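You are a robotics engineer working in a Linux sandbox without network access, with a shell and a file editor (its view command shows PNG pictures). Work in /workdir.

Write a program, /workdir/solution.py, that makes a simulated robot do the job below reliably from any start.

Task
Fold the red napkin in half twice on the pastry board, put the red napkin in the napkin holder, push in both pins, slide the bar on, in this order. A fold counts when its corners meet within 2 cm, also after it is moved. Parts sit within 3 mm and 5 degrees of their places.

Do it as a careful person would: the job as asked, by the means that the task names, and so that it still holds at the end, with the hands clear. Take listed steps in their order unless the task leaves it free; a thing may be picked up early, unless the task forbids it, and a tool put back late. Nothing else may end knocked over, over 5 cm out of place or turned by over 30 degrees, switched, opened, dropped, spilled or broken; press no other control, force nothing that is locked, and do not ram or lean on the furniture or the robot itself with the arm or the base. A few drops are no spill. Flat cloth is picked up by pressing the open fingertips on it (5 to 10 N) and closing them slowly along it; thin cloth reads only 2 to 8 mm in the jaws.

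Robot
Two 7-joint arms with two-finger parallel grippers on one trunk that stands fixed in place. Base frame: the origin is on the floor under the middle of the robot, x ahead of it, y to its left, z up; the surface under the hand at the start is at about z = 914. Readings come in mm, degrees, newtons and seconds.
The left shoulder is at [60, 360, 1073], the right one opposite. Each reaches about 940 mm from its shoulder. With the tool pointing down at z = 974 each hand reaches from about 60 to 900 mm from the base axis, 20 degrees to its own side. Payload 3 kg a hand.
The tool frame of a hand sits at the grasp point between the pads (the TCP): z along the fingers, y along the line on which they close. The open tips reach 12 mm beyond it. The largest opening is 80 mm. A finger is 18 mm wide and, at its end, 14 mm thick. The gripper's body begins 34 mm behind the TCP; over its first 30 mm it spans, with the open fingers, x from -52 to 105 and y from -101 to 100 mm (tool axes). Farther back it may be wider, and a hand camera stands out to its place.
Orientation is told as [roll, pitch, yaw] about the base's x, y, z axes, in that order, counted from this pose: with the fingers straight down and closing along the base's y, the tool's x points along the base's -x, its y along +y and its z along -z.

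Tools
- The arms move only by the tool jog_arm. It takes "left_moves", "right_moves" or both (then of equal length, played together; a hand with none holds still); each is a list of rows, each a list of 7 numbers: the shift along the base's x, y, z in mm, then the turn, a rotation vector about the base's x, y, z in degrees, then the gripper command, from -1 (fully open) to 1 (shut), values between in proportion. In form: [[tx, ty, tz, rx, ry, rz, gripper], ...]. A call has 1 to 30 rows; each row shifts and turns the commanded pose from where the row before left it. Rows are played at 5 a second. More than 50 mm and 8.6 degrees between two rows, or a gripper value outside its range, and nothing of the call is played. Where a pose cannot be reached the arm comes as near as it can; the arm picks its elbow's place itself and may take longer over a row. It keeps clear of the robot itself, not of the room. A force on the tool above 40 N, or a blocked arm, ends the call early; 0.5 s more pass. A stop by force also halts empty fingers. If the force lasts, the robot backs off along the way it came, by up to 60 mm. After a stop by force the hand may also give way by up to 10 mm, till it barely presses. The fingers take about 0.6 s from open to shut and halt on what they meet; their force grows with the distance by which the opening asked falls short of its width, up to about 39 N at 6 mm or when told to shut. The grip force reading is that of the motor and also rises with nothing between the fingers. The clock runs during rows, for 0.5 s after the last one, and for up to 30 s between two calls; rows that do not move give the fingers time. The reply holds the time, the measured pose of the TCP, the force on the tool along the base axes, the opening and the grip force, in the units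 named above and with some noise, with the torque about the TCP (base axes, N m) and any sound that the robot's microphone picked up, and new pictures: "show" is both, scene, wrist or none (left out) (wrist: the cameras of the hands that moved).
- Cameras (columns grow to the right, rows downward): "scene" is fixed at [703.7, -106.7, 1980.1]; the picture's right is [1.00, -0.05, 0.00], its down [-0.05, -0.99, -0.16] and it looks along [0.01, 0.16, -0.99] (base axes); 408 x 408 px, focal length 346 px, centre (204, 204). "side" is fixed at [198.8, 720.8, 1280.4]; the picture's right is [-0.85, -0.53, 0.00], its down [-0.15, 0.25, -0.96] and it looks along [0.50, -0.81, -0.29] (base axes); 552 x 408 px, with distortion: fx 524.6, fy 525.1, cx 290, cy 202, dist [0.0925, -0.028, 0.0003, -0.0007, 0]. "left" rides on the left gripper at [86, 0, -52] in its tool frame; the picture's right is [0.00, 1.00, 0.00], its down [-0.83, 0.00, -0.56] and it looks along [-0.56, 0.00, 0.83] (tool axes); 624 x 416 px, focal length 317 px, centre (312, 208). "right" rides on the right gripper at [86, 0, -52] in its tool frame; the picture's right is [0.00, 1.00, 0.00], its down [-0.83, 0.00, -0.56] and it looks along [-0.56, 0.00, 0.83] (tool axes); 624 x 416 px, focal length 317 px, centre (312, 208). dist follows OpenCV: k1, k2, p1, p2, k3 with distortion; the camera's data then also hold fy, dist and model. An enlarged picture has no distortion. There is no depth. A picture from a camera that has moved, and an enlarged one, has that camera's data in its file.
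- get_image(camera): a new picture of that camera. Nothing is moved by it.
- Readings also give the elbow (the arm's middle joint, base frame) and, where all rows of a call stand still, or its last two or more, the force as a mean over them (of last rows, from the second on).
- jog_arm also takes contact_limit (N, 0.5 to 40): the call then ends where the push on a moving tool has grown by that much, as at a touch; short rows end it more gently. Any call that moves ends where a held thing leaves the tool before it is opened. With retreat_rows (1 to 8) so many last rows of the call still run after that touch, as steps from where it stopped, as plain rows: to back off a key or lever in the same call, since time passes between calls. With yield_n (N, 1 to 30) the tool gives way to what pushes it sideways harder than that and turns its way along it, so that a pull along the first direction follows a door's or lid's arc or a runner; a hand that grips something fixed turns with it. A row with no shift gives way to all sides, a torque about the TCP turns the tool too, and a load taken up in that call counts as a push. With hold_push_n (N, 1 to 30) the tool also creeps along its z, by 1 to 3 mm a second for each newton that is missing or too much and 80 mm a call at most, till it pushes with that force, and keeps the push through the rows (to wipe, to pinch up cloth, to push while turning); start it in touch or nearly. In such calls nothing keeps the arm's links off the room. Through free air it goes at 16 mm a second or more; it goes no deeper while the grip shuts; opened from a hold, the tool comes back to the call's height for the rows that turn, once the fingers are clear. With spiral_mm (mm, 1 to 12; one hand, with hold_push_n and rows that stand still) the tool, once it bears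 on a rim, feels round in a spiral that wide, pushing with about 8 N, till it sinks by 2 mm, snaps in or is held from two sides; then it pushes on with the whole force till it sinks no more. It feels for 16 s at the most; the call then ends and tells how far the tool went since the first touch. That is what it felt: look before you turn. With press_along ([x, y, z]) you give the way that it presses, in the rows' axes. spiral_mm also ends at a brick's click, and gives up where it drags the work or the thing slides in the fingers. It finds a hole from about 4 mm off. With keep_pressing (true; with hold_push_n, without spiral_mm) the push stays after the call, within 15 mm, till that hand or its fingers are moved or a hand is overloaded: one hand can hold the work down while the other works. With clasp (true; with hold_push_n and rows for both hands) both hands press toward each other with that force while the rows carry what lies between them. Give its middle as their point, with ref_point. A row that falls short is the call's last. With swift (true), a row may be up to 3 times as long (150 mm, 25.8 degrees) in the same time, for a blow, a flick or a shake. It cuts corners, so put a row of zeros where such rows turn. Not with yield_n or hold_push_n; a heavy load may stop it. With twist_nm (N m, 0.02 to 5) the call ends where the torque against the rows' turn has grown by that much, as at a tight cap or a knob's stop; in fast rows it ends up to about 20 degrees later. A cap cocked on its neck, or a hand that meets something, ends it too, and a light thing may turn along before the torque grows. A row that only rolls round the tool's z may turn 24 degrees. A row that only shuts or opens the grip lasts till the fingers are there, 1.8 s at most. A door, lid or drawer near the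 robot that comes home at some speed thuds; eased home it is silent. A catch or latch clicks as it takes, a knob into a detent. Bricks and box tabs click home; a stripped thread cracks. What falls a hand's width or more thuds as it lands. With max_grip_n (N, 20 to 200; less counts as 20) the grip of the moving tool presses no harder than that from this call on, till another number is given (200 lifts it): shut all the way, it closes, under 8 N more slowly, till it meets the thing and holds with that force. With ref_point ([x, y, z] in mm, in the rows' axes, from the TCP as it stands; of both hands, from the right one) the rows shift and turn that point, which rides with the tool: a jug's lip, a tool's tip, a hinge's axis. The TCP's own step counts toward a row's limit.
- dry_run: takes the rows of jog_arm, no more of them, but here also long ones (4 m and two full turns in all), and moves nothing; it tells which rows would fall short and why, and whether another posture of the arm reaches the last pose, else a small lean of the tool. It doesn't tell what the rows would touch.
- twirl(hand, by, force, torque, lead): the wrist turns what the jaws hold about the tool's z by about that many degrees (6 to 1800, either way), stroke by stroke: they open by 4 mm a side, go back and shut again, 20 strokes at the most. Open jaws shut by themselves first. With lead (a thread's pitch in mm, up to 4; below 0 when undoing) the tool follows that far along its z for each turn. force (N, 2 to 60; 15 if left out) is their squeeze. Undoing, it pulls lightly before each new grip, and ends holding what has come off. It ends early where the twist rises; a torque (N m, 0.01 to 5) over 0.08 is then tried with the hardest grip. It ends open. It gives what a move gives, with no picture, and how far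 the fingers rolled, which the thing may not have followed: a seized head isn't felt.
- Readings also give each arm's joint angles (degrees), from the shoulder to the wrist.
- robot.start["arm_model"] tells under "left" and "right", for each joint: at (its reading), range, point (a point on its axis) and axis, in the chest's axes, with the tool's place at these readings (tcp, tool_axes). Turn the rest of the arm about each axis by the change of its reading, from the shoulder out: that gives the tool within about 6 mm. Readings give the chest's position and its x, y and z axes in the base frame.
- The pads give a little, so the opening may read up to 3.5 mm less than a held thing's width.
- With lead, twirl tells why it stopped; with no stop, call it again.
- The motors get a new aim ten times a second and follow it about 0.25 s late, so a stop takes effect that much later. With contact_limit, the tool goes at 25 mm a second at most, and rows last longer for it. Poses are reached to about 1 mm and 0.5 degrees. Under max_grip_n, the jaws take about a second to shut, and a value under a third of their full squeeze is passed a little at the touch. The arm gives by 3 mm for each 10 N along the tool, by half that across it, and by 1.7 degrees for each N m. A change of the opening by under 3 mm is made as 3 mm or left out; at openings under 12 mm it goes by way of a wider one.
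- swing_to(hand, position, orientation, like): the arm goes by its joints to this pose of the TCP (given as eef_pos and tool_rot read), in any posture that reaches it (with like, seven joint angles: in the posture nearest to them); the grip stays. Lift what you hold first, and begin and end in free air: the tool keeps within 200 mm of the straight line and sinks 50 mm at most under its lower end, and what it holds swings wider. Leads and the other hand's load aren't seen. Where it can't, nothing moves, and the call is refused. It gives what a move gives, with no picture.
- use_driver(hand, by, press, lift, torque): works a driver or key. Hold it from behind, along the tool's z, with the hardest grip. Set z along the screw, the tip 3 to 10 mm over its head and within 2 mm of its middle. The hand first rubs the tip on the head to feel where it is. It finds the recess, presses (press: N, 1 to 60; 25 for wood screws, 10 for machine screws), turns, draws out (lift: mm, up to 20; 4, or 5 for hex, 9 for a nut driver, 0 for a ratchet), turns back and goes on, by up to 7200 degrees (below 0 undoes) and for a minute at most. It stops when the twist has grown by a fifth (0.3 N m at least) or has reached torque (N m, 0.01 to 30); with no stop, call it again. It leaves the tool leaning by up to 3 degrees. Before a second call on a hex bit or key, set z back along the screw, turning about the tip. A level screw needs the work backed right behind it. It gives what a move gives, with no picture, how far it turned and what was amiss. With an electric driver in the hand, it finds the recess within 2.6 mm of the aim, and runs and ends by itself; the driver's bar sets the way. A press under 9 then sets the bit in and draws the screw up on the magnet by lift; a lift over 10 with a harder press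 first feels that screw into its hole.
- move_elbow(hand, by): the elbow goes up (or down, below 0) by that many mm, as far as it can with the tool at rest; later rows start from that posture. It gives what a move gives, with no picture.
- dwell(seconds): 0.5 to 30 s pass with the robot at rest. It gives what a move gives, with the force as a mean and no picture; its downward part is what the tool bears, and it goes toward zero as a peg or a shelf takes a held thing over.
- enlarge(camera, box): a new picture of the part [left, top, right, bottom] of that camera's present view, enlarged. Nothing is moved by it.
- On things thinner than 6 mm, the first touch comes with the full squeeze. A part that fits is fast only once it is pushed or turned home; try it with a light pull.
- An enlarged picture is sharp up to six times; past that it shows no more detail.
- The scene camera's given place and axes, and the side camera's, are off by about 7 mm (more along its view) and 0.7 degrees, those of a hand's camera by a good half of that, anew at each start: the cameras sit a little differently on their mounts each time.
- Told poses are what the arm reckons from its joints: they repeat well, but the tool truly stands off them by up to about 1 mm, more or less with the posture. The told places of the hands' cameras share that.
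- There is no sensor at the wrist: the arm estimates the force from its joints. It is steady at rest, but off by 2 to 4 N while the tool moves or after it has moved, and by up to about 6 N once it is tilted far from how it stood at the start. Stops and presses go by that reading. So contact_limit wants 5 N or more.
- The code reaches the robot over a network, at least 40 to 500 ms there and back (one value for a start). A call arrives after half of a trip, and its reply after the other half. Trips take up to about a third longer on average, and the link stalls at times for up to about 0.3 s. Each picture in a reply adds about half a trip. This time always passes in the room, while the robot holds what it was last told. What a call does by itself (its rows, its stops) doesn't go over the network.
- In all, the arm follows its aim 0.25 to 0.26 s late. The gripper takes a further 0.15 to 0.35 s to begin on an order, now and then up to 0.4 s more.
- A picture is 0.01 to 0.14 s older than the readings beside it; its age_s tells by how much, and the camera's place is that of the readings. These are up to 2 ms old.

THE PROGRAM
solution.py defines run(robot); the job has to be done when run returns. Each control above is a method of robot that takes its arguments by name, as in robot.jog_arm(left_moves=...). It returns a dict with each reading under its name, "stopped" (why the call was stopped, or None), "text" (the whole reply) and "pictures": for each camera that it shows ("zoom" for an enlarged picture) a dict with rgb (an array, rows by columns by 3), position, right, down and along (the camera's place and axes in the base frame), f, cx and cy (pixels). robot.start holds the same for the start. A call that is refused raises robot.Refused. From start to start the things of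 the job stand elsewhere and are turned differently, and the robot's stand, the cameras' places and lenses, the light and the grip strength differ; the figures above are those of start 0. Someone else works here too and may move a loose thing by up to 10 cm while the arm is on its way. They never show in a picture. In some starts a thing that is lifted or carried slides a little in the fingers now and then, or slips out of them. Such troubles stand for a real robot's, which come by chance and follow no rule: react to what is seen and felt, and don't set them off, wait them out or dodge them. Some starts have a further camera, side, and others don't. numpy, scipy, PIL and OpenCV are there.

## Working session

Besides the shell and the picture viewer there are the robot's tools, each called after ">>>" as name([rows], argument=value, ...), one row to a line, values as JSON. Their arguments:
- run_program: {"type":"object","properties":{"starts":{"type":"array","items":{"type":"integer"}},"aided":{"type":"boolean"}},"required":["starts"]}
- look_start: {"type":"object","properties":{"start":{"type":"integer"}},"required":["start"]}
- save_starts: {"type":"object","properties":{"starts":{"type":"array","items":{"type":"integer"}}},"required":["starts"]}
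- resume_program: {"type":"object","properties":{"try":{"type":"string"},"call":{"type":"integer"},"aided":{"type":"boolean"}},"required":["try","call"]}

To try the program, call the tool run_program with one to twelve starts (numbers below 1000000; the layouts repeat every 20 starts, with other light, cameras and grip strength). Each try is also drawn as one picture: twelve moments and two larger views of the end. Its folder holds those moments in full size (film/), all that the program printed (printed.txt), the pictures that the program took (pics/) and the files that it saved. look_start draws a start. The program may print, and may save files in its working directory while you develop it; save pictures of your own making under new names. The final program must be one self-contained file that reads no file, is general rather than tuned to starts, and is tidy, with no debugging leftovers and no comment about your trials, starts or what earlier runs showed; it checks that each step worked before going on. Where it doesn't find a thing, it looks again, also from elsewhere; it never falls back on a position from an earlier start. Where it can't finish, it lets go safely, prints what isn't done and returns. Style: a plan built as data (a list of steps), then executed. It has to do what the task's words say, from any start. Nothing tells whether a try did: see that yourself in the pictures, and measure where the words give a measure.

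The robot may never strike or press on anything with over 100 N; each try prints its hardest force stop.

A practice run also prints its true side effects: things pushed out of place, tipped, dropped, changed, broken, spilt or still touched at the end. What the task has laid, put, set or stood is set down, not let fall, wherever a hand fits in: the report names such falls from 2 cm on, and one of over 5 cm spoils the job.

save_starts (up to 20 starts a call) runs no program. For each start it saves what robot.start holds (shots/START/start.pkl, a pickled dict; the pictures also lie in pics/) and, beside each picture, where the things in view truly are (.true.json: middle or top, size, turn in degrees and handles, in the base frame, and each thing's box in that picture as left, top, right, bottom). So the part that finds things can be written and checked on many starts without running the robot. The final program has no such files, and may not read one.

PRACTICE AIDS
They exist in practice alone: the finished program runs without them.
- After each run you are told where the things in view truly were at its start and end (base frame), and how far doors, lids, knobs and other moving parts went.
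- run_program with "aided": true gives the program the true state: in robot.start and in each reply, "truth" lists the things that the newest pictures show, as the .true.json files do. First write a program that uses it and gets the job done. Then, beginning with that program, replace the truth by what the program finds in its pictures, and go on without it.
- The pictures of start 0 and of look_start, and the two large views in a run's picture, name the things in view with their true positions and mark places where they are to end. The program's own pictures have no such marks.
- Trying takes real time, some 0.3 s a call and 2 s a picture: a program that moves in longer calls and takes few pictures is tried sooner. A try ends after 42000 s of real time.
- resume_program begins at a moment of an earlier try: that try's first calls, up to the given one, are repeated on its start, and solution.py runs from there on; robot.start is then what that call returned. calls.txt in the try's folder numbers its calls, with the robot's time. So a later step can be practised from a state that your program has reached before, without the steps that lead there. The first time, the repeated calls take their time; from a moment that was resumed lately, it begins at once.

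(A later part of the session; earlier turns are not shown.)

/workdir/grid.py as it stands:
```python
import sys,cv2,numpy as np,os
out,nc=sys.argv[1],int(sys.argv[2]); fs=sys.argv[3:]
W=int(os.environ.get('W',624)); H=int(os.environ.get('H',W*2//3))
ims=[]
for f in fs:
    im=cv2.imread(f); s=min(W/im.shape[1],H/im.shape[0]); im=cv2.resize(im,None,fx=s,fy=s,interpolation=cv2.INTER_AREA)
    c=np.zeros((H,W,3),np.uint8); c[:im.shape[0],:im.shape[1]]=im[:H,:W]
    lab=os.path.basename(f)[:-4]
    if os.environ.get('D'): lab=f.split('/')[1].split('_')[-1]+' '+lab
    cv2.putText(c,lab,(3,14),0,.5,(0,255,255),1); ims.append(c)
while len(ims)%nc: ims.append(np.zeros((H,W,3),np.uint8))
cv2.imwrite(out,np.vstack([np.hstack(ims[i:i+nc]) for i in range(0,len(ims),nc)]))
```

>>> run_program(starts=[100,101,103,104,105,109,110,114,115,118,119,102])

```text
start 100: the program ran to its end; ended at 264 s after 180 calls; force stops 0; side effects: none; picture: runs/050_start100/film.png
truly, at the start (base frame, mm): red napkin middle [755.0, 17.0, 927.0], its own corners [[606.0, 157.0, 915.0], [612.0, -124.0, 915.0], [905.0, -128.0, 927.0], [900.0, 166.0, 927.0]], 97% lying open; pastry board top [809.0, 14.0, 926.0], turned -89.0 degrees; napkin holder top [690.0, -300.0, 922.0], turned 0.0 degrees; weight bar middle [666.0, 314.0, 923.0], turned -3.0 degrees; brass pin middle [647.0, 370.0, 946.0], turned -92.0 degrees; brass pin middle [697.0, 368.0, 946.0], turned -92.0 degrees; pin block middle [672.0, 369.0, 924.0], turned -2.0 degrees; bottle stopper middle [661.0, 253.0, 924.0], turned -174.0 degrees; napkin holder middle [690.0, -300.0, 927.0], turned 0.0 degrees
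truly, at the end (base frame, mm): red napkin middle [691.0, -301.0, 924.0], its own corners [[760.0, -228.0, 925.0], [757.0, -229.0, 924.0], [763.0, -232.0, 923.0], [761.0, -227.0, 926.0]], 25% lying open; pastry board top [810.0, 8.0, 926.0], turned -88.0 degrees; napkin holder top [690.0, -300.0, 922.0], turned 0.0 degrees; weight bar middle [691.0, -302.0, 949.0], turned 0.0 degrees; brass pin middle [574.0, -301.0, 950.0], turned -90.0 degrees; brass pin middle [805.0, -300.0, 950.0], turned -91.0 degrees; pin block middle [669.0, 369.0, 924.0], turned -2.0 degrees; napkin holder middle [690.0, -300.0, 927.0], turned 0.0 degrees; bottle stopper middle [661.0, 253.0, 924.0], turned -174.0 degrees; cutlery drawer middle [736.0, -255.0, 786.0], slid to 0.0 (shut 0.0, open 380.0); towel drawer middle [737.0, 172.0, 787.0], slid to 0.0 (shut 0.0, open 380.0); wrap drawer middle [740.0, 527.0, 789.0], slid to 0.0 (shut 0.0, open 380.0); pastry board middle [810.0, 8.0, 920.0], turned -88.0 degrees; tea towel middle [960.0, 501.0, 917.0], its own corners [[793.0, 615.0, 915.0], [795.0, 611.0, 917.0], [802.0, 612.0, 918.0], [807.0, 612.0, 920.0]], 27% lying open
truly, parts that move: cutlery drawer slides from 0 (shut) to 380 (open) mm: 0 at the start, 0 to 0 on the way, 0 at the end; towel drawer slides from 0 (shut) to 380 (open) mm: 0 at the start, 0 to 0 on the way, 0 at the end; wrap drawer slides from 0 (shut) to 380 (open) mm: 0 at the start, 0 to 0 on the way, 0 at the end
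Done.

start 101: the program ran to its end; ended at 367 s after 256 calls; force stops 0; side effects: none; picture: runs/050_start101/film.png
truly, at the start (base frame, mm): red napkin middle [717.0, -50.0, 925.0], its own corners [[574.0, 98.0, 915.0], [568.0, -184.0, 915.0], [860.0, -201.0, 927.0], [869.0, 93.0, 927.0]], 97% lying open; pastry board top [807.0, -32.0, 926.0], turned -87.0 degrees; napkin holder top [690.0, -350.0, 922.0], turned 0.0 degrees; weight bar middle [697.0, 270.0, 923.0], turned 7.0 degrees; brass pin middle [674.0, 371.0, 946.0], turned -110.0 degrees; brass pin middle [721.0, 354.0, 946.0], turned -110.0 degrees; bottle stopper middle [661.0, 203.0, 924.0], turned -174.0 degrees; pin block middle [697.0, 363.0, 924.0], turned -20.0 degrees; napkin holder middle [690.0, -350.0, 927.0], turned 0.0 degrees; pastry board middle [807.0, -32.0, 920.0], turned -87.0 degrees
truly, at the end (base frame, mm): red napkin middle [692.0, -353.0, 924.0], its own corners [[764.0, -281.0, 925.0], [761.0, -284.0, 924.0], [765.0, -286.0, 923.0], [763.0, -280.0, 926.0]], 26% lying open; pastry board top [807.0, -32.0, 926.0], turned -87.0 degrees; napkin holder top [689.0, -350.0, 922.0], turned 0.0 degrees; weight bar middle [689.0, -351.0, 949.0], turned 0.0 degrees; brass pin middle [573.0, -350.0, 950.0], turned -134.0 degrees; brass pin middle [805.0, -350.0, 950.0], turned -15.0 degrees; pin block middle [694.0, 325.0, 924.0], turned -39.0 degrees; napkin holder middle [689.0, -350.0, 927.0], turned 0.0 degrees; bottle stopper middle [659.0, 203.0, 924.0], turned 178.0 degrees; cutlery drawer middle [736.0, -305.0, 786.0], slid to 0.0 (shut 0.0, open 380.0); wrap drawer middle [740.0, 477.0, 789.0], slid to 0.0 (shut 0.0, open 380.0); towel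 drawer middle [737.0, 122.0, 787.0], slid to 0.0 (shut 0.0, open 380.0); pastry board middle [807.0, -32.0, 920.0], turned -87.0 degrees; tea towel middle [960.0, 451.0, 917.0], its own corners [[793.0, 565.0, 915.0], [795.0, 561.0, 917.0], [802.0, 562.0, 918.0], [807.0, 562.0, 920.0]], 27% lying open
truly, parts that move: cutlery drawer slides from 0 (shut) to 380 (open) mm: 0 at the start, 0 to 0 on the way, 0 at the end; towel drawer slides from 0 (shut) to 380 (open) mm: 0 at the start, 0 to 0 on the way, 0 at the end; wrap drawer slides from 0 (shut) to 380 (open) mm: 0 at the start, 0 to 0 on the way, 0 at the end
put in the far pin: the part is not in the right hand
slide the bar on: the fingers do not get round the bar
slide the bar on: the fingers do not get round the bar
Done.

start 103: the program ran to its end; ended at 260 s after 186 calls; force stops 0; side effects: none; picture: runs/050_start103/film.png
truly, at the start (base frame, mm): red napkin middle [757.0, 26.0, 928.0], its own corners [[609.0, 171.0, 927.0], [607.0, -110.0, 927.0], [902.0, -123.0, 927.0], [907.0, 171.0, 927.0]], 98% lying open; pastry board top [743.0, 17.0, 926.0], turned -89.0 degrees; napkin holder top [690.0, -300.0, 922.0], turned 0.0 degrees; weight bar middle [683.0, 328.0, 923.0], turned -3.0 degrees; brass pin middle [636.0, 402.0, 946.0], turned -103.0 degrees; brass pin middle [685.0, 391.0, 946.0], turned -103.0 degrees; napkin holder middle [690.0, -300.0, 927.0], turned 0.0 degrees; pin block middle [661.0, 397.0, 924.0], turned -13.0 degrees; bottle stopper middle [661.0, 253.0, 924.0], turned -174.0 degrees; pastry board middle [743.0, 17.0, 920.0], turned -89.0 degrees; cutlery drawer middle [736.0, -255.0, 786.0], slid to 0.0 (shut 0.0, open 380.0)
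truly, at the end (base frame, mm): red napkin middle [695.0, -304.0, 924.0], its own corners [[770.0, -236.0, 925.0], [766.0, -238.0, 924.0], [772.0, -242.0, 923.0], [770.0, -236.0, 926.0]], 26% lying open; pastry board top [742.0, 15.0, 926.0], turned -89.0 degrees; napkin holder top [690.0, -300.0, 922.0], turned 0.0 degrees; weight bar middle [691.0, -300.0, 949.0], turned 0.0 degrees; brass pin middle [574.0, -300.0, 950.0], turned -105.0 degrees; brass pin middle [806.0, -301.0, 950.0], turned -105.0 degrees; pin block middle [662.0, 396.0, 924.0], turned -13.0 degrees; napkin holder middle [690.0, -300.0, 927.0], turned 0.0 degrees; bottle stopper middle [661.0, 253.0, 924.0], turned -174.0 degrees; cutlery drawer middle [736.0, -255.0, 786.0], slid to 0.0 (shut 0.0, open 380.0); towel drawer middle [737.0, 172.0, 787.0], slid to 0.0 (shut 0.0, open 380.0); pastry board middle [742.0, 15.0, 920.0], turned -89.0 degrees; wrap drawer middle [740.0, 527.0, 789.0], slid to 0.0 (shut 0.0, open 380.0); tea towel middle [960.0, 501.0, 917.0], its own corners [[793.0, 615.0, 915.0], [795.0, 611.0, 917.0], [802.0, 612.0, 918.0], [807.0, 612.0, 920.0]], 27% lying open
truly, parts that move: cutlery drawer slides from 0 (shut) to 380 (open) mm: 0 at the start, 0 to 0 on the way, 0 at the end; towel drawer slides from 0 (shut) to 380 (open) mm: 0 at the start, 0 to 0 on the way, 0 at the end; wrap drawer slides from 0 (shut) to 380 (open) mm: 0 at the start, 0 to 0 on the way, 0 at the end
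Done.

start 104: the program ran to its end; ended at 402 s after 231 calls; force stops 0; side effects: none; picture: runs/050_start104/film.png
truly, at the start (base frame, mm): red napkin middle [714.0, 8.0, 928.0], its own corners [[561.0, 148.0, 927.0], [568.0, -133.0, 927.0], [864.0, -136.0, 926.0], [859.0, 158.0, 927.0]], 98% lying open; pastry board top [716.0, 43.0, 926.0], turned -91.0 degrees; napkin holder top [690.0, -300.0, 922.0], turned 0.0 degrees; weight bar middle [689.0, 304.0, 923.0], turned 2.0 degrees; brass pin middle [613.0, 409.0, 946.0], turned -127.0 degrees; brass pin middle [653.0, 379.0, 946.0], turned -127.0 degrees; pin block middle [633.0, 394.0, 924.0], turned -37.0 degrees; bottle stopper middle [661.0, 254.0, 924.0], turned -174.0 degrees; pastry board middle [716.0, 43.0, 920.0], turned -91.0 degrees; napkin holder middle [690.0, -300.0, 927.0], turned 0.0 degrees
truly, at the end (base frame, mm): red napkin middle [690.0, -302.0, 924.0], its own corners [[763.0, -232.0, 925.0], [759.0, -233.0, 924.0], [764.0, -238.0, 923.0], [763.0, -231.0, 926.0]], 26% lying open; pastry board top [716.0, 43.0, 926.0], turned -91.0 degrees; napkin holder top [691.0, -300.0, 922.0], turned 0.0 degrees; weight bar middle [692.0, -301.0, 949.0], turned 0.0 degrees; brass pin middle [575.0, -299.0, 950.0], turned -46.0 degrees; brass pin middle [807.0, -299.0, 950.0], turned -135.0 degrees; pin block middle [636.0, 394.0, 924.0], turned -37.0 degrees; bottle stopper middle [661.0, 254.0, 924.0], turned -174.0 degrees; napkin holder middle [691.0, -300.0, 927.0], turned 0.0 degrees; cutlery drawer middle [736.0, -255.0, 786.0], slid to 0.0 (shut 0.0, open 380.0); pastry board middle [716.0, 43.0, 920.0], turned -91.0 degrees; towel drawer middle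 [737.0, 172.0, 787.0], slid to 0.0 (shut 0.0, open 380.0); wrap drawer middle [740.0, 527.0, 789.0], slid to 0.0 (shut 0.0, open 380.0); tea towel middle [960.0, 502.0, 917.0], its own corners [[793.0, 616.0, 915.0], [795.0, 611.0, 917.0], [802.0, 612.0, 918.0], [806.0, 612.0, 920.0]], 27% lying open
truly, parts that move: cutlery drawer slides from 0 (shut) to 380 (open) mm: 0 at the start, 0 to 0 on the way, 0 at the end; towel drawer slides from 0 (shut) to 380 (open) mm: 0 at the start, 0 to 0 on the way, 0 at the end; wrap drawer slides from 0 (shut) to 380 (open) mm: 0 at the start, 0 to 0 on the way, 0 at the end
put in the near pin: stopped in row 2 (right hand): the held thing left the tool; the commanded pose is now the measured one
Done.

start 105: the program ran to its end; ended at 384 s after 227 calls; force stops 0; side effects: none; picture: runs/050_start105/film.png
truly, at the start (base frame, mm): red napkin middle [722.0, 29.0, 928.0], its own corners [[573.0, 172.0, 927.0], [573.0, -108.0, 927.0], [869.0, -119.0, 927.0], [871.0, 175.0, 927.0]], 96% lying open; pastry board top [730.0, 24.0, 926.0], turned -93.0 degrees; napkin holder top [690.0, -300.0, 922.0], turned 0.0 degrees; weight bar middle [722.0, 313.0, 923.0], turned 5.0 degrees; brass pin middle [602.0, 401.0, 946.0], turned -60.0 degrees; brass pin middle [646.0, 426.0, 946.0], turned -60.0 degrees; bottle stopper middle [661.0, 253.0, 924.0], turned -174.0 degrees; pin block middle [624.0, 414.0, 924.0], turned 30.0 degrees; pastry board middle [730.0, 24.0, 920.0], turned -93.0 degrees; napkin holder middle [690.0, -300.0, 927.0], turned 0.0 degrees
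truly, at the end (base frame, mm): red napkin middle [696.0, -300.0, 925.0], its own corners [[758.0, -219.0, 925.0], [769.0, -223.0, 924.0], [775.0, -230.0, 923.0], [763.0, -248.0, 926.0]], 28% lying open; pastry board top [730.0, 24.0, 926.0], turned -93.0 degrees; napkin holder top [690.0, -300.0, 922.0], turned 0.0 degrees; weight bar middle [689.0, -301.0, 949.0], turned 0.0 degrees; brass pin middle [806.0, -301.0, 950.0], turned -63.0 degrees; brass pin middle [574.0, -300.0, 950.0], turned -62.0 degrees; pin block middle [624.0, 414.0, 924.0], turned 30.0 degrees; napkin holder middle [690.0, -300.0, 927.0], turned 0.0 degrees; bottle stopper middle [661.0, 253.0, 924.0], turned -174.0 degrees; cutlery drawer middle [736.0, -255.0, 786.0], slid to 0.0 (shut 0.0, open 380.0); towel drawer middle [737.0, 172.0, 787.0], slid to 0.0 (shut 0.0, open 380.0); pastry board middle [730.0, 24.0, 920.0], turned -93.0 degrees; wrap drawer middle [740.0, 527.0, 789.0], slid to 0.0 (shut 0.0, open 380.0); tea towel middle [960.0, 501.0, 917.0], its own corners [[793.0, 615.0, 915.0], [795.0, 611.0, 917.0], [802.0, 612.0, 918.0], [807.0, 612.0, 920.0]], 27% lying open
truly, parts that move: cutlery drawer slides from 0 (shut) to 380 (open) mm: 0 at the start, 0 to 0 on the way, 0 at the end; towel drawer slides from 0 (shut) to 380 (open) mm: 0 at the start, 0 to 0 on the way, 0 at the end; wrap drawer slides from 0 (shut) to 380 (open) mm: 0 at the start, 0 to 0 on the way, 0 at the end
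put the napkin in the holder: the right hand holds nothing
put the napkin in the holder: stopped in row 1 (right hand): the held thing left the tool; the commanded pose is now the measured one
Done.

start 109: the program ran to its end; ended at 599 s after 478 calls; force stops 0; side effects: none; picture: runs/050_start109/film.png
truly, at the start (base frame, mm): red napkin middle [746.0, 9.0, 928.0], its own corners [[603.0, 159.0, 927.0], [591.0, -122.0, 927.0], [887.0, -144.0, 927.0], [901.0, 149.0, 926.0]], 98% lying open; pastry board top [714.0, 13.0, 926.0], turned -91.0 degrees; napkin holder top [690.0, -300.0, 922.0], turned 0.0 degrees; weight bar middle [822.0, 307.0, 923.0], turned 4.0 degrees; brass pin middle [677.0, 406.0, 946.0], turned -117.0 degrees; brass pin middle [722.0, 383.0, 946.0], turned -117.0 degrees; bottle stopper middle [661.0, 253.0, 924.0], turned -174.0 degrees; napkin holder middle [690.0, -300.0, 927.0], turned 0.0 degrees; pin block middle [699.0, 394.0, 924.0], turned -27.0 degrees; pastry board middle [714.0, 13.0, 920.0], turned -91.0 degrees
truly, at the end (base frame, mm): red napkin middle [692.0, -305.0, 924.0], its own corners [[764.0, -234.0, 925.0], [761.0, -236.0, 924.0], [766.0, -239.0, 923.0], [764.0, -233.0, 926.0]], 26% lying open; pastry board top [714.0, 11.0, 926.0], turned -91.0 degrees; napkin holder top [690.0, -300.0, 922.0], turned 0.0 degrees; weight bar middle [822.0, 307.0, 923.0], turned 4.0 degrees; brass pin middle [656.0, 287.0, 918.0], turned -20.0 degrees; brass pin middle [806.0, -301.0, 950.0], turned -105.0 degrees; napkin holder middle [690.0, -300.0, 927.0], turned 0.0 degrees; bottle stopper middle [666.0, 252.0, 924.0], turned -173.0 degrees; pin block middle [703.0, 394.0, 924.0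], turned -26.0 degrees; cutlery drawer middle [736.0, -255.0, 786.0], slid to 0.0 (shut 0.0, open 380.0); towel drawer middle [737.0, 172.0, 787.0], slid to 0.0 (shut 0.0, open 380.0); pastry board middle [714.0, 11.0, 920.0], turned -91.0 degrees; wrap drawer middle [740.0, 527.0, 789.0], slid to 0.0 (shut 0.0, open 380.0); tea towel middle [960.0, 501.0, 917.0], its own corners [[793.0, 615.0, 915.0], [795.0, 611.0, 917.0], [802.0, 612.0, 918.0], [807.0, 612.0, 920.0]], 27% lying open
truly, parts that move: cutlery drawer slides from 0 (shut) to 380 (open) mm: 0 at the start, 0 to 0 on the way, 0 at the end; towel drawer slides from 0 (shut) to 380 (open) mm: 0 at the start, 0 to 0 on the way, 0 at the end; wrap drawer slides from 0 (shut) to 380 (open) mm: 0 at the start, 0 to 0 on the way, 0 at the end
put in the far pin: stopped in row 2 (right hand): the held thing left the tool; the commanded pose is now the measured one
put in the near pin: stopped in row 5 (left hand): the held thing left the tool; the commanded pose is now the measured one
put in the near pin: the fingers do not get down to the pin
put in the near pin: the fingers do not get down to the pin
put in the near pin: the fingers do not get down to the pin
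put in the near pin: the fingers do not get down to the pin
put in the near pin: the fingers do not get down to the pin
put in the near pin: the fingers do not get down to the pin
put in the near pin: the fingers do not get down to the pin
put in the near pin: the fingers do not get down to the pin
put in the near pin: the fingers do not get down to the pin
put in the near pin: the fingers do not get down to the pin
put in the near pin: the fingers do not get down to the pin
Not done: put in the near pin; push the near pin home; slide the bar on; take the hands away

start 110: the program ran to its end; ended at 309 s after 217 calls; force stops 0; side effects: none; picture: runs/050_start110/film.png
truly, at the start (base frame, mm): red napkin middle [727.0, 42.0, 928.0], its own corners [[573.0, 180.0, 927.0], [582.0, -100.0, 927.0], [879.0, -101.0, 927.0], [871.0, 193.0, 927.0]], 98% lying open; pastry board top [730.0, 16.0, 926.0], turned -88.0 degrees; napkin holder top [690.0, -300.0, 922.0], turned 0.0 degrees; weight bar middle [750.0, 328.0, 923.0], turned 0.0 degrees; brass pin middle [622.0, 393.0, 946.0], turned -83.0 degrees; brass pin middle [672.0, 399.0, 946.0], turned -83.0 degrees; napkin holder middle [690.0, -300.0, 927.0], turned 0.0 degrees; pin block middle [647.0, 396.0, 924.0], turned 7.0 degrees; bottle stopper middle [661.0, 253.0, 924.0], turned -174.0 degrees; pastry board middle [730.0, 16.0, 920.0], turned -88.0 degrees
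truly, at the end (base frame, mm): red napkin middle [691.0, -304.0, 924.0], its own corners [[761.0, -231.0, 925.0], [758.0, -233.0, 924.0], [763.0, -235.0, 923.0], [761.0, -231.0, 926.0]], 26% lying open; pastry board top [730.0, 16.0, 926.0], turned -88.0 degrees; napkin holder top [690.0, -300.0, 922.0], turned 0.0 degrees; weight bar middle [690.0, -302.0, 949.0], turned 0.0 degrees; brass pin middle [805.0, -301.0, 950.0], turned -76.0 degrees; brass pin middle [573.0, -301.0, 950.0], turned -75.0 degrees; pin block middle [644.0, 396.0, 924.0], turned 7.0 degrees; napkin holder middle [690.0, -300.0, 927.0], turned 0.0 degrees; bottle stopper middle [661.0, 253.0, 924.0], turned -174.0 degrees; cutlery drawer middle [736.0, -255.0, 786.0], slid to 0.0 (shut 0.0, open 380.0); towel drawer middle [737.0, 172.0, 787.0], slid to 0.0 (shut 0.0, open 380.0); pastry board middle [730.0, 16.0, 920.0], turned -88.0 degrees; wrap drawer middle [740.0, 527.0, 789.0], slid to 0.0 (shut 0.0, open 380.0); tea towel middle [960.0, 501.0, 917.0], its own corners [[793.0, 615.0, 915.0], [795.0, 611.0, 917.0], [802.0, 612.0, 918.0], [807.0, 612.0, 920.0]], 27% lying open
truly, parts that move: cutlery drawer slides from 0 (shut) to 380 (open) mm: 0 at the start, 0 to 0 on the way, 0 at the end; towel drawer slides from 0 (shut) to 380 (open) mm: 0 at the start, 0 to 0 on the way, 0 at the end; wrap drawer slides from 0 (shut) to 380 (open) mm: 0 at the start, 0 to 0 on the way, 0 at the end
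slide the bar on: the part is not in the right hand
Done.

start 114: the program ran to its end; ended at 549 s after 405 calls; force stops 1, the hardest at 40 N; side effects: none; picture: runs/050_start114/film.png
truly, at the start (base frame, mm): red napkin middle [747.0, -16.0, 926.0], its own corners [[592.0, 119.0, 915.0], [615.0, -165.0, 915.0], [903.0, -152.0, 927.0], [886.0, 140.0, 927.0]], 96% lying open; pastry board top [817.0, -31.0, 926.0], turned -89.0 degrees; napkin holder top [690.0, -350.0, 922.0], turned 0.0 degrees; weight bar middle [666.0, 273.0, 923.0], turned 1.0 degrees; brass pin middle [682.0, 367.0, 946.0], turned -108.0 degrees; brass pin middle [730.0, 351.0, 946.0], turned -108.0 degrees; bottle stopper middle [661.0, 203.0, 924.0], turned -174.0 degrees; pin block middle [706.0, 359.0, 924.0], turned -18.0 degrees; napkin holder middle [690.0, -350.0, 927.0], turned 0.0 degrees
truly, at the end (base frame, mm): red napkin middle [692.0, -349.0, 924.0], its own corners [[762.0, -277.0, 925.0], [759.0, -279.0, 924.0], [766.0, -283.0, 923.0], [763.0, -277.0, 926.0]], 25% lying open; pastry board top [817.0, -32.0, 926.0], turned -89.0 degrees; napkin holder top [690.0, -350.0, 922.0], turned 0.0 degrees; weight bar middle [688.0, -351.0, 949.0], turned 0.0 degrees; brass pin middle [574.0, -350.0, 950.0], turned -105.0 degrees; brass pin middle [805.0, -350.0, 950.0], turned 75.0 degrees; napkin holder middle [690.0, -350.0, 927.0], turned 0.0 degrees; pin block middle [705.0, 359.0, 924.0], turned -19.0 degrees; bottle stopper middle [661.0, 203.0, 924.0], turned -174.0 degrees; cutlery drawer middle [736.0, -305.0, 786.0], slid to 0.0 (shut 0.0, open 380.0); wrap drawer middle [740.0, 477.0, 789.0], slid to 0.0 (shut 0.0, open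 380.0); towel drawer middle [737.0, 122.0, 787.0], slid to 0.0 (shut 0.0, open 380.0); pastry board middle [817.0, -32.0, 920.0], turned -89.0 degrees; tea towel middle [960.0, 451.0, 917.0], its own corners [[793.0, 565.0, 915.0], [795.0, 561.0, 917.0], [802.0, 562.0, 918.0], [807.0, 562.0, 920.0]], 27% lying open
truly, parts that move: cutlery drawer slides from 0 (shut) to 380 (open) mm: 0 at the start, 0 to 0 on the way, 0 at the end; towel drawer slides from 0 (shut) to 380 (open) mm: 0 at the start, 0 to 0 on the way, 0 at the end; wrap drawer slides from 0 (shut) to 380 (open) mm: 0 at the start, 0 to 0 on the way, 0 at the end
put in the far pin: stopped in row 5 (right hand): the held thing left the tool; the commanded pose is now the measured one
put in the far pin: the part is not in the right hand
put in the far pin: the fingers do not get down to the pin
put in the far pin: stopped in row 6 (right hand): the held thing left the tool; the commanded pose is now the measured one
put in the far pin: stopped in row 5 (right hand): the held thing left the tool; the commanded pose is now the measured one
put in the far pin: the fingers do not get down to the pin
Done.

start 115: the program ran to its end; ended at 267 s after 191 calls; force stops 0; side effects: none; picture: runs/050_start115/film.png
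truly, at the start (base frame, mm): red napkin middle [731.0, 3.0, 928.0], its own corners [[590.0, 155.0, 927.0], [574.0, -126.0, 927.0], [869.0, -152.0, 927.0], [888.0, 141.0, 927.0]], 97% lying open; pastry board top [754.0, 20.0, 926.0], turned -90.0 degrees; napkin holder top [690.0, -300.0, 922.0], turned 0.0 degrees; weight bar middle [713.0, 332.0, 923.0], turned -2.0 degrees; brass pin middle [668.0, 391.0, 946.0], turned -91.0 degrees; brass pin middle [718.0, 390.0, 946.0], turned -91.0 degrees; bottle stopper middle [661.0, 254.0, 924.0], turned -174.0 degrees; pin block middle [693.0, 390.0, 924.0], turned -1.0 degrees; napkin holder middle [690.0, -300.0, 927.0], turned 0.0 degrees; pastry board middle [754.0, 20.0, 920.0], turned -90.0 degrees
truly, at the end (base frame, mm): red napkin middle [693.0, -302.0, 924.0], its own corners [[763.0, -229.0, 925.0], [758.0, -230.0, 924.0], [766.0, -236.0, 923.0], [764.0, -230.0, 926.0]], 26% lying open; pastry board top [754.0, 20.0, 926.0], turned -90.0 degrees; napkin holder top [690.0, -300.0, 922.0], turned 0.0 degrees; weight bar middle [690.0, -301.0, 949.0], turned 0.0 degrees; brass pin middle [806.0, -301.0, 950.0], turned -92.0 degrees; brass pin middle [574.0, -300.0, 950.0], turned -92.0 degrees; napkin holder middle [690.0, -300.0, 927.0], turned 0.0 degrees; bottle stopper middle [661.0, 254.0, 924.0], turned -174.0 degrees; pin block middle [693.0, 390.0, 924.0], turned -1.0 degrees; cutlery drawer middle [736.0, -255.0, 786.0], slid to 0.0 (shut 0.0, open 380.0); towel drawer middle [737.0, 172.0, 787.0], slid to 0.0 (shut 0.0, open 380.0); wrap drawer middle [740.0, 527.0, 789.0], slid to 0.0 (shut 0.0, open 380.0); pastry board middle [754.0, 20.0, 920.0], turned -90.0 degrees; tea towel middle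 [960.0, 502.0, 917.0], its own corners [[793.0, 616.0, 915.0], [795.0, 611.0, 917.0], [802.0, 612.0, 918.0], [806.0, 612.0, 920.0]], 27% lying open
truly, parts that move: cutlery drawer slides from 0 (shut) to 380 (open) mm: 0 at the start, 0 to 0 on the way, 0 at the end; towel drawer slides from 0 (shut) to 380 (open) mm: 0 at the start, 0 to 0 on the way, 0 at the end; wrap drawer slides from 0 (shut) to 380 (open) mm: 0 at the start, 0 to 0 on the way, 0 at the end
Done.

start 118: the program ran to its end; ended at 388 s after 274 calls; force stops 0; side effects: none; picture: runs/050_start118/film.png
truly, at the start (base frame, mm): red napkin middle [742.0, 34.0, 928.0], its own corners [[587.0, 171.0, 927.0], [599.0, -110.0, 927.0], [895.0, -107.0, 927.0], [885.0, 186.0, 927.0]], 98% lying open; pastry board top [775.0, 18.0, 926.0], turned -87.0 degrees; napkin holder top [690.0, -300.0, 922.0], turned 0.0 degrees; weight bar middle [697.0, 303.0, 923.0], turned -2.0 degrees; brass pin middle [636.0, 379.0, 946.0], turned -85.0 degrees; brass pin middle [686.0, 383.0, 946.0], turned -85.0 degrees; bottle stopper middle [661.0, 253.0, 924.0], turned -174.0 degrees; napkin holder middle [690.0, -300.0, 927.0], turned 0.0 degrees; pin block middle [661.0, 381.0, 924.0], turned 5.0 degrees; pastry board middle [775.0, 18.0, 920.0], turned -87.0 degrees; cutlery drawer middle [736.0, -255.0, 786.0], slid to 0.0 (shut 0.0, open 380.0); towel drawer middle [737.0, 172.0, 787.0], slid to 0.0 (shut 0.0, open 380.0)
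truly, at the end (base frame, mm): red napkin middle [692.0, -300.0, 924.0], its own corners [[761.0, -227.0, 925.0], [758.0, -229.0, 924.0], [765.0, -233.0, 923.0], [762.0, -226.0, 926.0]], 25% lying open; pastry board top [775.0, 18.0, 926.0], turned -87.0 degrees; napkin holder top [690.0, -300.0, 922.0], turned 0.0 degrees; weight bar middle [690.0, -301.0, 949.0], turned 0.0 degrees; brass pin middle [806.0, -300.0, 950.0], turned -15.0 degrees; brass pin middle [574.0, -300.0, 950.0], turned -58.0 degrees; pin block middle [665.0, 356.0, 924.0], turned 28.0 degrees; napkin holder middle [690.0, -300.0, 927.0], turned 0.0 degrees; bottle stopper middle [661.0, 253.0, 924.0], turned -174.0 degrees; cutlery drawer middle [736.0, -255.0, 786.0], slid to 0.0 (shut 0.0, open 380.0); towel drawer middle [737.0, 172.0, 787.0], slid to 0.0 (shut 0.0, open 380.0); wrap drawer middle [740.0, 527.0, 789.0], slid to 0.0 (shut 0.0, open 380.0); pastry board middle [775.0, 18.0, 920.0], turned -87.0 degrees; tea towel middle [960.0, 501.0, 917.0], its own corners [[793.0, 615.0, 915.0], [795.0, 611.0, 917.0], [802.0, 612.0, 918.0], [807.0, 612.0, 920.0]], 27% lying open
truly, parts that move: cutlery drawer slides from 0 (shut) to 380 (open) mm: 0 at the start, 0 to 0 on the way, 0 at the end; towel drawer slides from 0 (shut) to 380 (open) mm: 0 at the start, 0 to 0 on the way, 0 at the end; wrap drawer slides from 0 (shut) to 380 (open) mm: 0 at the start, 0 to 0 on the way, 0 at the end
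put in the far pin: the part is not in the right hand
slide the bar on: stopped in row 11 (left hand): the held thing left the tool; the commanded pose is now the measured one
slide the bar on: the fingers do not get round the bar
Done.

start 119: the program ran to its end; ended at 390 s after 219 calls; force stops 0; side effects: none; picture: runs/050_start119/film.png
truly, at the start (base frame, mm): red napkin middle [737.0, 0.0, 928.0], its own corners [[582.0, 137.0, 927.0], [593.0, -143.0, 927.0], [890.0, -142.0, 927.0], [880.0, 152.0, 927.0]], 98% lying open; pastry board top [768.0, 18.0, 926.0], turned -88.0 degrees; napkin holder top [690.0, -300.0, 922.0], turned 0.0 degrees; weight bar middle [676.0, 331.0, 923.0], turned -1.0 degrees; brass pin middle [695.0, 401.0, 946.0], turned -91.0 degrees; brass pin middle [745.0, 399.0, 946.0], turned -91.0 degrees; bottle stopper middle [661.0, 253.0, 924.0], turned -174.0 degrees; napkin holder middle [690.0, -300.0, 927.0], turned 0.0 degrees; pin block middle [720.0, 400.0, 924.0], turned -1.0 degrees; pastry board middle [768.0, 18.0, 920.0], turned -88.0 degrees
truly, at the end (base frame, mm): red napkin middle [700.0, -302.0, 924.0], its own corners [[767.0, -226.0, 925.0], [763.0, -227.0, 924.0], [770.0, -232.0, 923.0], [768.0, -228.0, 926.0]], 26% lying open; pastry board top [768.0, 18.0, 926.0], turned -88.0 degrees; napkin holder top [690.0, -300.0, 922.0], turned 0.0 degrees; weight bar middle [690.0, -301.0, 949.0], turned 0.0 degrees; brass pin middle [806.0, -301.0, 950.0], turned -90.0 degrees; brass pin middle [574.0, -300.0, 950.0], turned -90.0 degrees; napkin holder middle [690.0, -300.0, 927.0], turned 0.0 degrees; bottle stopper middle [661.0, 253.0, 924.0], turned -174.0 degrees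; pin block middle [722.0, 400.0, 924.0], turned -1.0 degrees; cutlery drawer middle [736.0, -255.0, 786.0], slid to 0.0 (shut 0.0, open 380.0); towel drawer middle [737.0, 172.0, 787.0], slid to 0.0 (shut 0.0, open 380.0); wrap drawer middle [740.0, 527.0, 789.0], slid to 0.0 (shut 0.0, open 380.0); pastry board middle [768.0, 18.0, 920.0], turned -88.0 degrees; tea towel middle [960.0, 501.0, 917.0], its own corners [[793.0, 615.0, 915.0], [795.0, 611.0, 917.0], [802.0, 612.0, 918.0], [807.0, 612.0, 920.0]], 27% lying open
truly, parts that move: cutlery drawer slides from 0 (shut) to 380 (open) mm: 0 at the start, 0 to 0 on the way, 0 at the end; towel drawer slides from 0 (shut) to 380 (open) mm: 0 at the start, 0 to 0 on the way, 0 at the end; wrap drawer slides from 0 (shut) to 380 (open) mm: 0 at the start, 0 to 0 on the way, 0 at the end
slide the bar on: the bar is not in view
Done.

start 102: the program ran to its end; ended at 300 s after 193 calls; force stops 0; side effects: none; picture: runs/050_start102/film.png
truly, at the start (base frame, mm): red napkin middle [750.0, 35.0, 927.0], its own corners [[593.0, 166.0, 915.0], [612.0, -114.0, 927.0], [908.0, -100.0, 927.0], [887.0, 192.0, 926.0]], 97% lying open; pastry board top [792.0, 6.0, 926.0], turned -91.0 degrees; napkin holder top [690.0, -300.0, 922.0], turned 0.0 degrees; weight bar middle [700.0, 311.0, 923.0], turned 5.0 degrees; brass pin middle [704.0, 397.0, 946.0], turned -71.0 degrees; brass pin middle [752.0, 414.0, 946.0], turned -71.0 degrees; bottle stopper middle [661.0, 254.0, 924.0], turned -174.0 degrees; napkin holder middle [690.0, -300.0, 927.0], turned 0.0 degrees; pin block middle [728.0, 405.0, 924.0], turned 19.0 degrees; pastry board middle [792.0, 6.0, 920.0], turned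 -91.0 degrees
truly, at the end (base frame, mm): red napkin middle [695.0, -309.0, 925.0], its own corners [[765.0, -237.0, 925.0], [763.0, -238.0, 924.0], [773.0, -247.0, 923.0], [766.0, -236.0, 926.0]], 26% lying open; pastry board top [792.0, 6.0, 926.0], turned -91.0 degrees; napkin holder top [691.0, -299.0, 922.0], turned 0.0 degrees; weight bar middle [692.0, -300.0, 949.0], turned 0.0 degrees; brass pin middle [807.0, -299.0, 950.0], turned -75.0 degrees; brass pin middle [575.0, -300.0, 950.0], turned -75.0 degrees; napkin holder middle [691.0, -299.0, 927.0], turned 0.0 degrees; bottle stopper middle [661.0, 254.0, 924.0], turned -174.0 degrees; pin block middle [729.0, 406.0, 924.0], turned 19.0 degrees; cutlery drawer middle [736.0, -255.0, 786.0], slid to 0.0 (shut 0.0, open 380.0); towel drawer middle [737.0, 172.0, 787.0], slid to 0.0 (shut 0.0, open 380.0); wrap drawer middle [740.0, 527.0, 789.0], slid to 0.0 (shut 0.0, open 380.0); pastry board middle [792.0, 6.0, 920.0], turned -91.0 degrees; tea towel middle [960.0, 502.0, 917.0], its own corners [[793.0, 616.0, 915.0], [795.0, 611.0, 917.0], [802.0, 612.0, 918.0], [806.0, 612.0, 920.0]], 27% lying open
truly, parts that move: cutlery drawer slides from 0 (shut) to 380 (open) mm: 0 at the start, 0 to 0 on the way, 0 at the end; towel drawer slides from 0 (shut) to 380 (open) mm: 0 at the start, 0 to 0 on the way, 0 at the end; wrap drawer slides from 0 (shut) to 380 (open) mm: 0 at the start, 0 to 0 on the way, 0 at the end
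Done.
```

```bash
cd /workdir; ls runs/050_start101 ; ls runs/050_start101/pics | grep png | tr '\n' ' '; cat runs/050_start101/pics/$(ls runs/050_start101/pics | grep json | tail -1) | cut -c1-900; ls runs/050_start101/pics | tail -4; tail -3 runs/050_start101/calls.txt
```

```text
calls.txt
film
film.png
pics
printed.txt
solution.py
000_left.png 000_right.png 000_scene.png 000_side.png 002_left.png 003_right.png 006_left.png 007_right.png 009_left.png 010_right.png 013_left.png 014_right.png 017_left.png 018_right.png 020_right.png 035_left.png 036_right.png 039_right.png 055_left.png 056_right.png 058_right.png 061_right.png 076_right.png 078_right.png 081_left.png 084_left.png 086_left.png 104_right.png 118_right.png 121_left.png 122_right.png 125_right.png 127_right.png 149_left.png 150_right.png 153_right.png 155_right.png 158_right.png 165_right.png 173_right.png 175_right.png 181_right.png 184_left.png 186_left.png 188_left.png 205_right.png 212_right.png 219_right.png 221_right.png 227_right.png 229_left.png 231_left.png 241_right.png 243_left.png 245_left.png 255_right.png 257_left.png 259_left.png 275_right.png 283_right.png 293_right.png {"position": [687.6, -467.4, 1147.5], "right": [-1.0, -0.0008, 0.0011], "down": [-0.0, 0.8298, 0.5581], "along": [-0.0013, 0.5581, -0.8298], "f": 316.9, "cx": 312.0, "cy": 208.0, "age_s": 0.033}
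283_right.json
283_right.png
293_right.json
293_right.png
254 364.6 s jog_arm
255 364.7 s get_image
256 366.5 s jog_arm
```

```bash
cd /workdir && ls runs/050_start118/pics | grep png | tail -16 | tr '\n' ' '; echo; ls runs/050_start109/pics | grep png | tail -9 | tr '\n' ' '; echo;  ls runs/050_start119/pics | grep png | tail -14 | tr '\n' ' '; echo; ls runs/050_start105/pics | grep png | tr '\n' ' ' | cut -c200-620; D=1 W=390 python3 grid.py v/g.png 4 runs/050_start101/pics/{229,231,245,259}_left.png $(ls runs/050_start118/pics/*left.png | tail -8) $(ls runs/050_start109/pics/*left.png | tail -2) $(ls runs/050_start119/pics/*right.png | tail -7 | head -2) && echo ok
```

```text
233_left.png 235_left.png 249_right.png 251_left.png 252_right.png 254_left.png 257_right.png 259_right.png 269_right.png 271_left.png 272_right.png 274_left.png 276_left.png 293_right.png 304_right.png 312_right.png 
462_right.png 465_left.png 467_left.png 492_right.png 495_left.png 496_right.png 499_left.png 501_left.png 525_right.png 
180_right.png 182_right.png 188_right.png 190_left.png 192_left.png 207_right.png 213_right.png 216_left.png 217_right.png 219_left.png 221_left.png 237_right.png 246_right.png 256_right.png 
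png 037_left.png 038_right.png 041_right.png 057_left.png 058_right.png 060_right.png 063_right.png 079_left.png 080_right.png 082_right.png 085_right.png 098_left.png 099_right.png 101_right.png 104_right.png 120_right.png 131_right.png 133_right.png 137_left.png 139_left.png 141_left.png 159_right.png 168_right.png 175_right.png 178_right.png 183_right.png 187_left.png 189_left.png 191_left.png 208_right.png 214_rig
ok
```

View /workdir/v/g.png

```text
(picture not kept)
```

```bash
cd /workdir && ls runs/050_start118/pics | grep png | sed -n '23,42p' | tr '\n' ' '; D=1 W=390 python3 grid.py v/g.png 4 runs/050_start101/pics/{081_left,086_left,104_right,122_right,125_right,184_left}.png $(ls runs/050_start118/pics/*.png | sed -n '25p;27,28p;31,32p') $(ls runs/050_start118/pics/18*left.png | head -1) && echo ok; sed -n '76,112p' runs/050_start101/calls.txt | tr '\n' ';'
```

```text
079_right.png 081_right.png 084_left.png 087_left.png 089_left.png 107_right.png 120_right.png 123_left.png 124_right.png 127_left.png 129_left.png 152_left.png 153_right.png 156_left.png 159_left.png 162_right.png 170_right.png 177_right.png 179_right.png 185_right.png ok
76 109.4 s jog_arm;77 110.6 s jog_arm;78 114.1 s jog_arm;79 114.9 s jog_arm;80 118.2 s jog_arm;81 119.4 s jog_arm;82 120.6 s jog_arm;83 123.9 s jog_arm;84 126.4 s jog_arm;85 126.5 s get_image;86 127.4 s jog_arm;87 128.2 s jog_arm;88 129.0 s jog_arm;89 129.8 s jog_arm;90 131.6 s jog_arm;91 132.9 s jog_arm;92 134.8 s jog_arm;93 135.7 s jog_arm;94 136.9 s jog_arm;95 137.9 s jog_arm;96 140.5 s jog_arm;97 140.6 s get_image;98 143.1 s jog_arm;99 143.2 s get_image;100 143.4 s get_image;101 145.8 s jog_arm;102 146.7 s jog_arm;103 146.9 s get_image;104 147.9 s jog_arm;105 148.1 s get_image;106 149.9 s jog_arm;107 150.9 s jog_arm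;108 151.7 s jog_arm;109 156.6 s jog_arm;110 157.4 s jog_arm;111 158.7 s jog_arm;112 159.7 s jog_arm;
```

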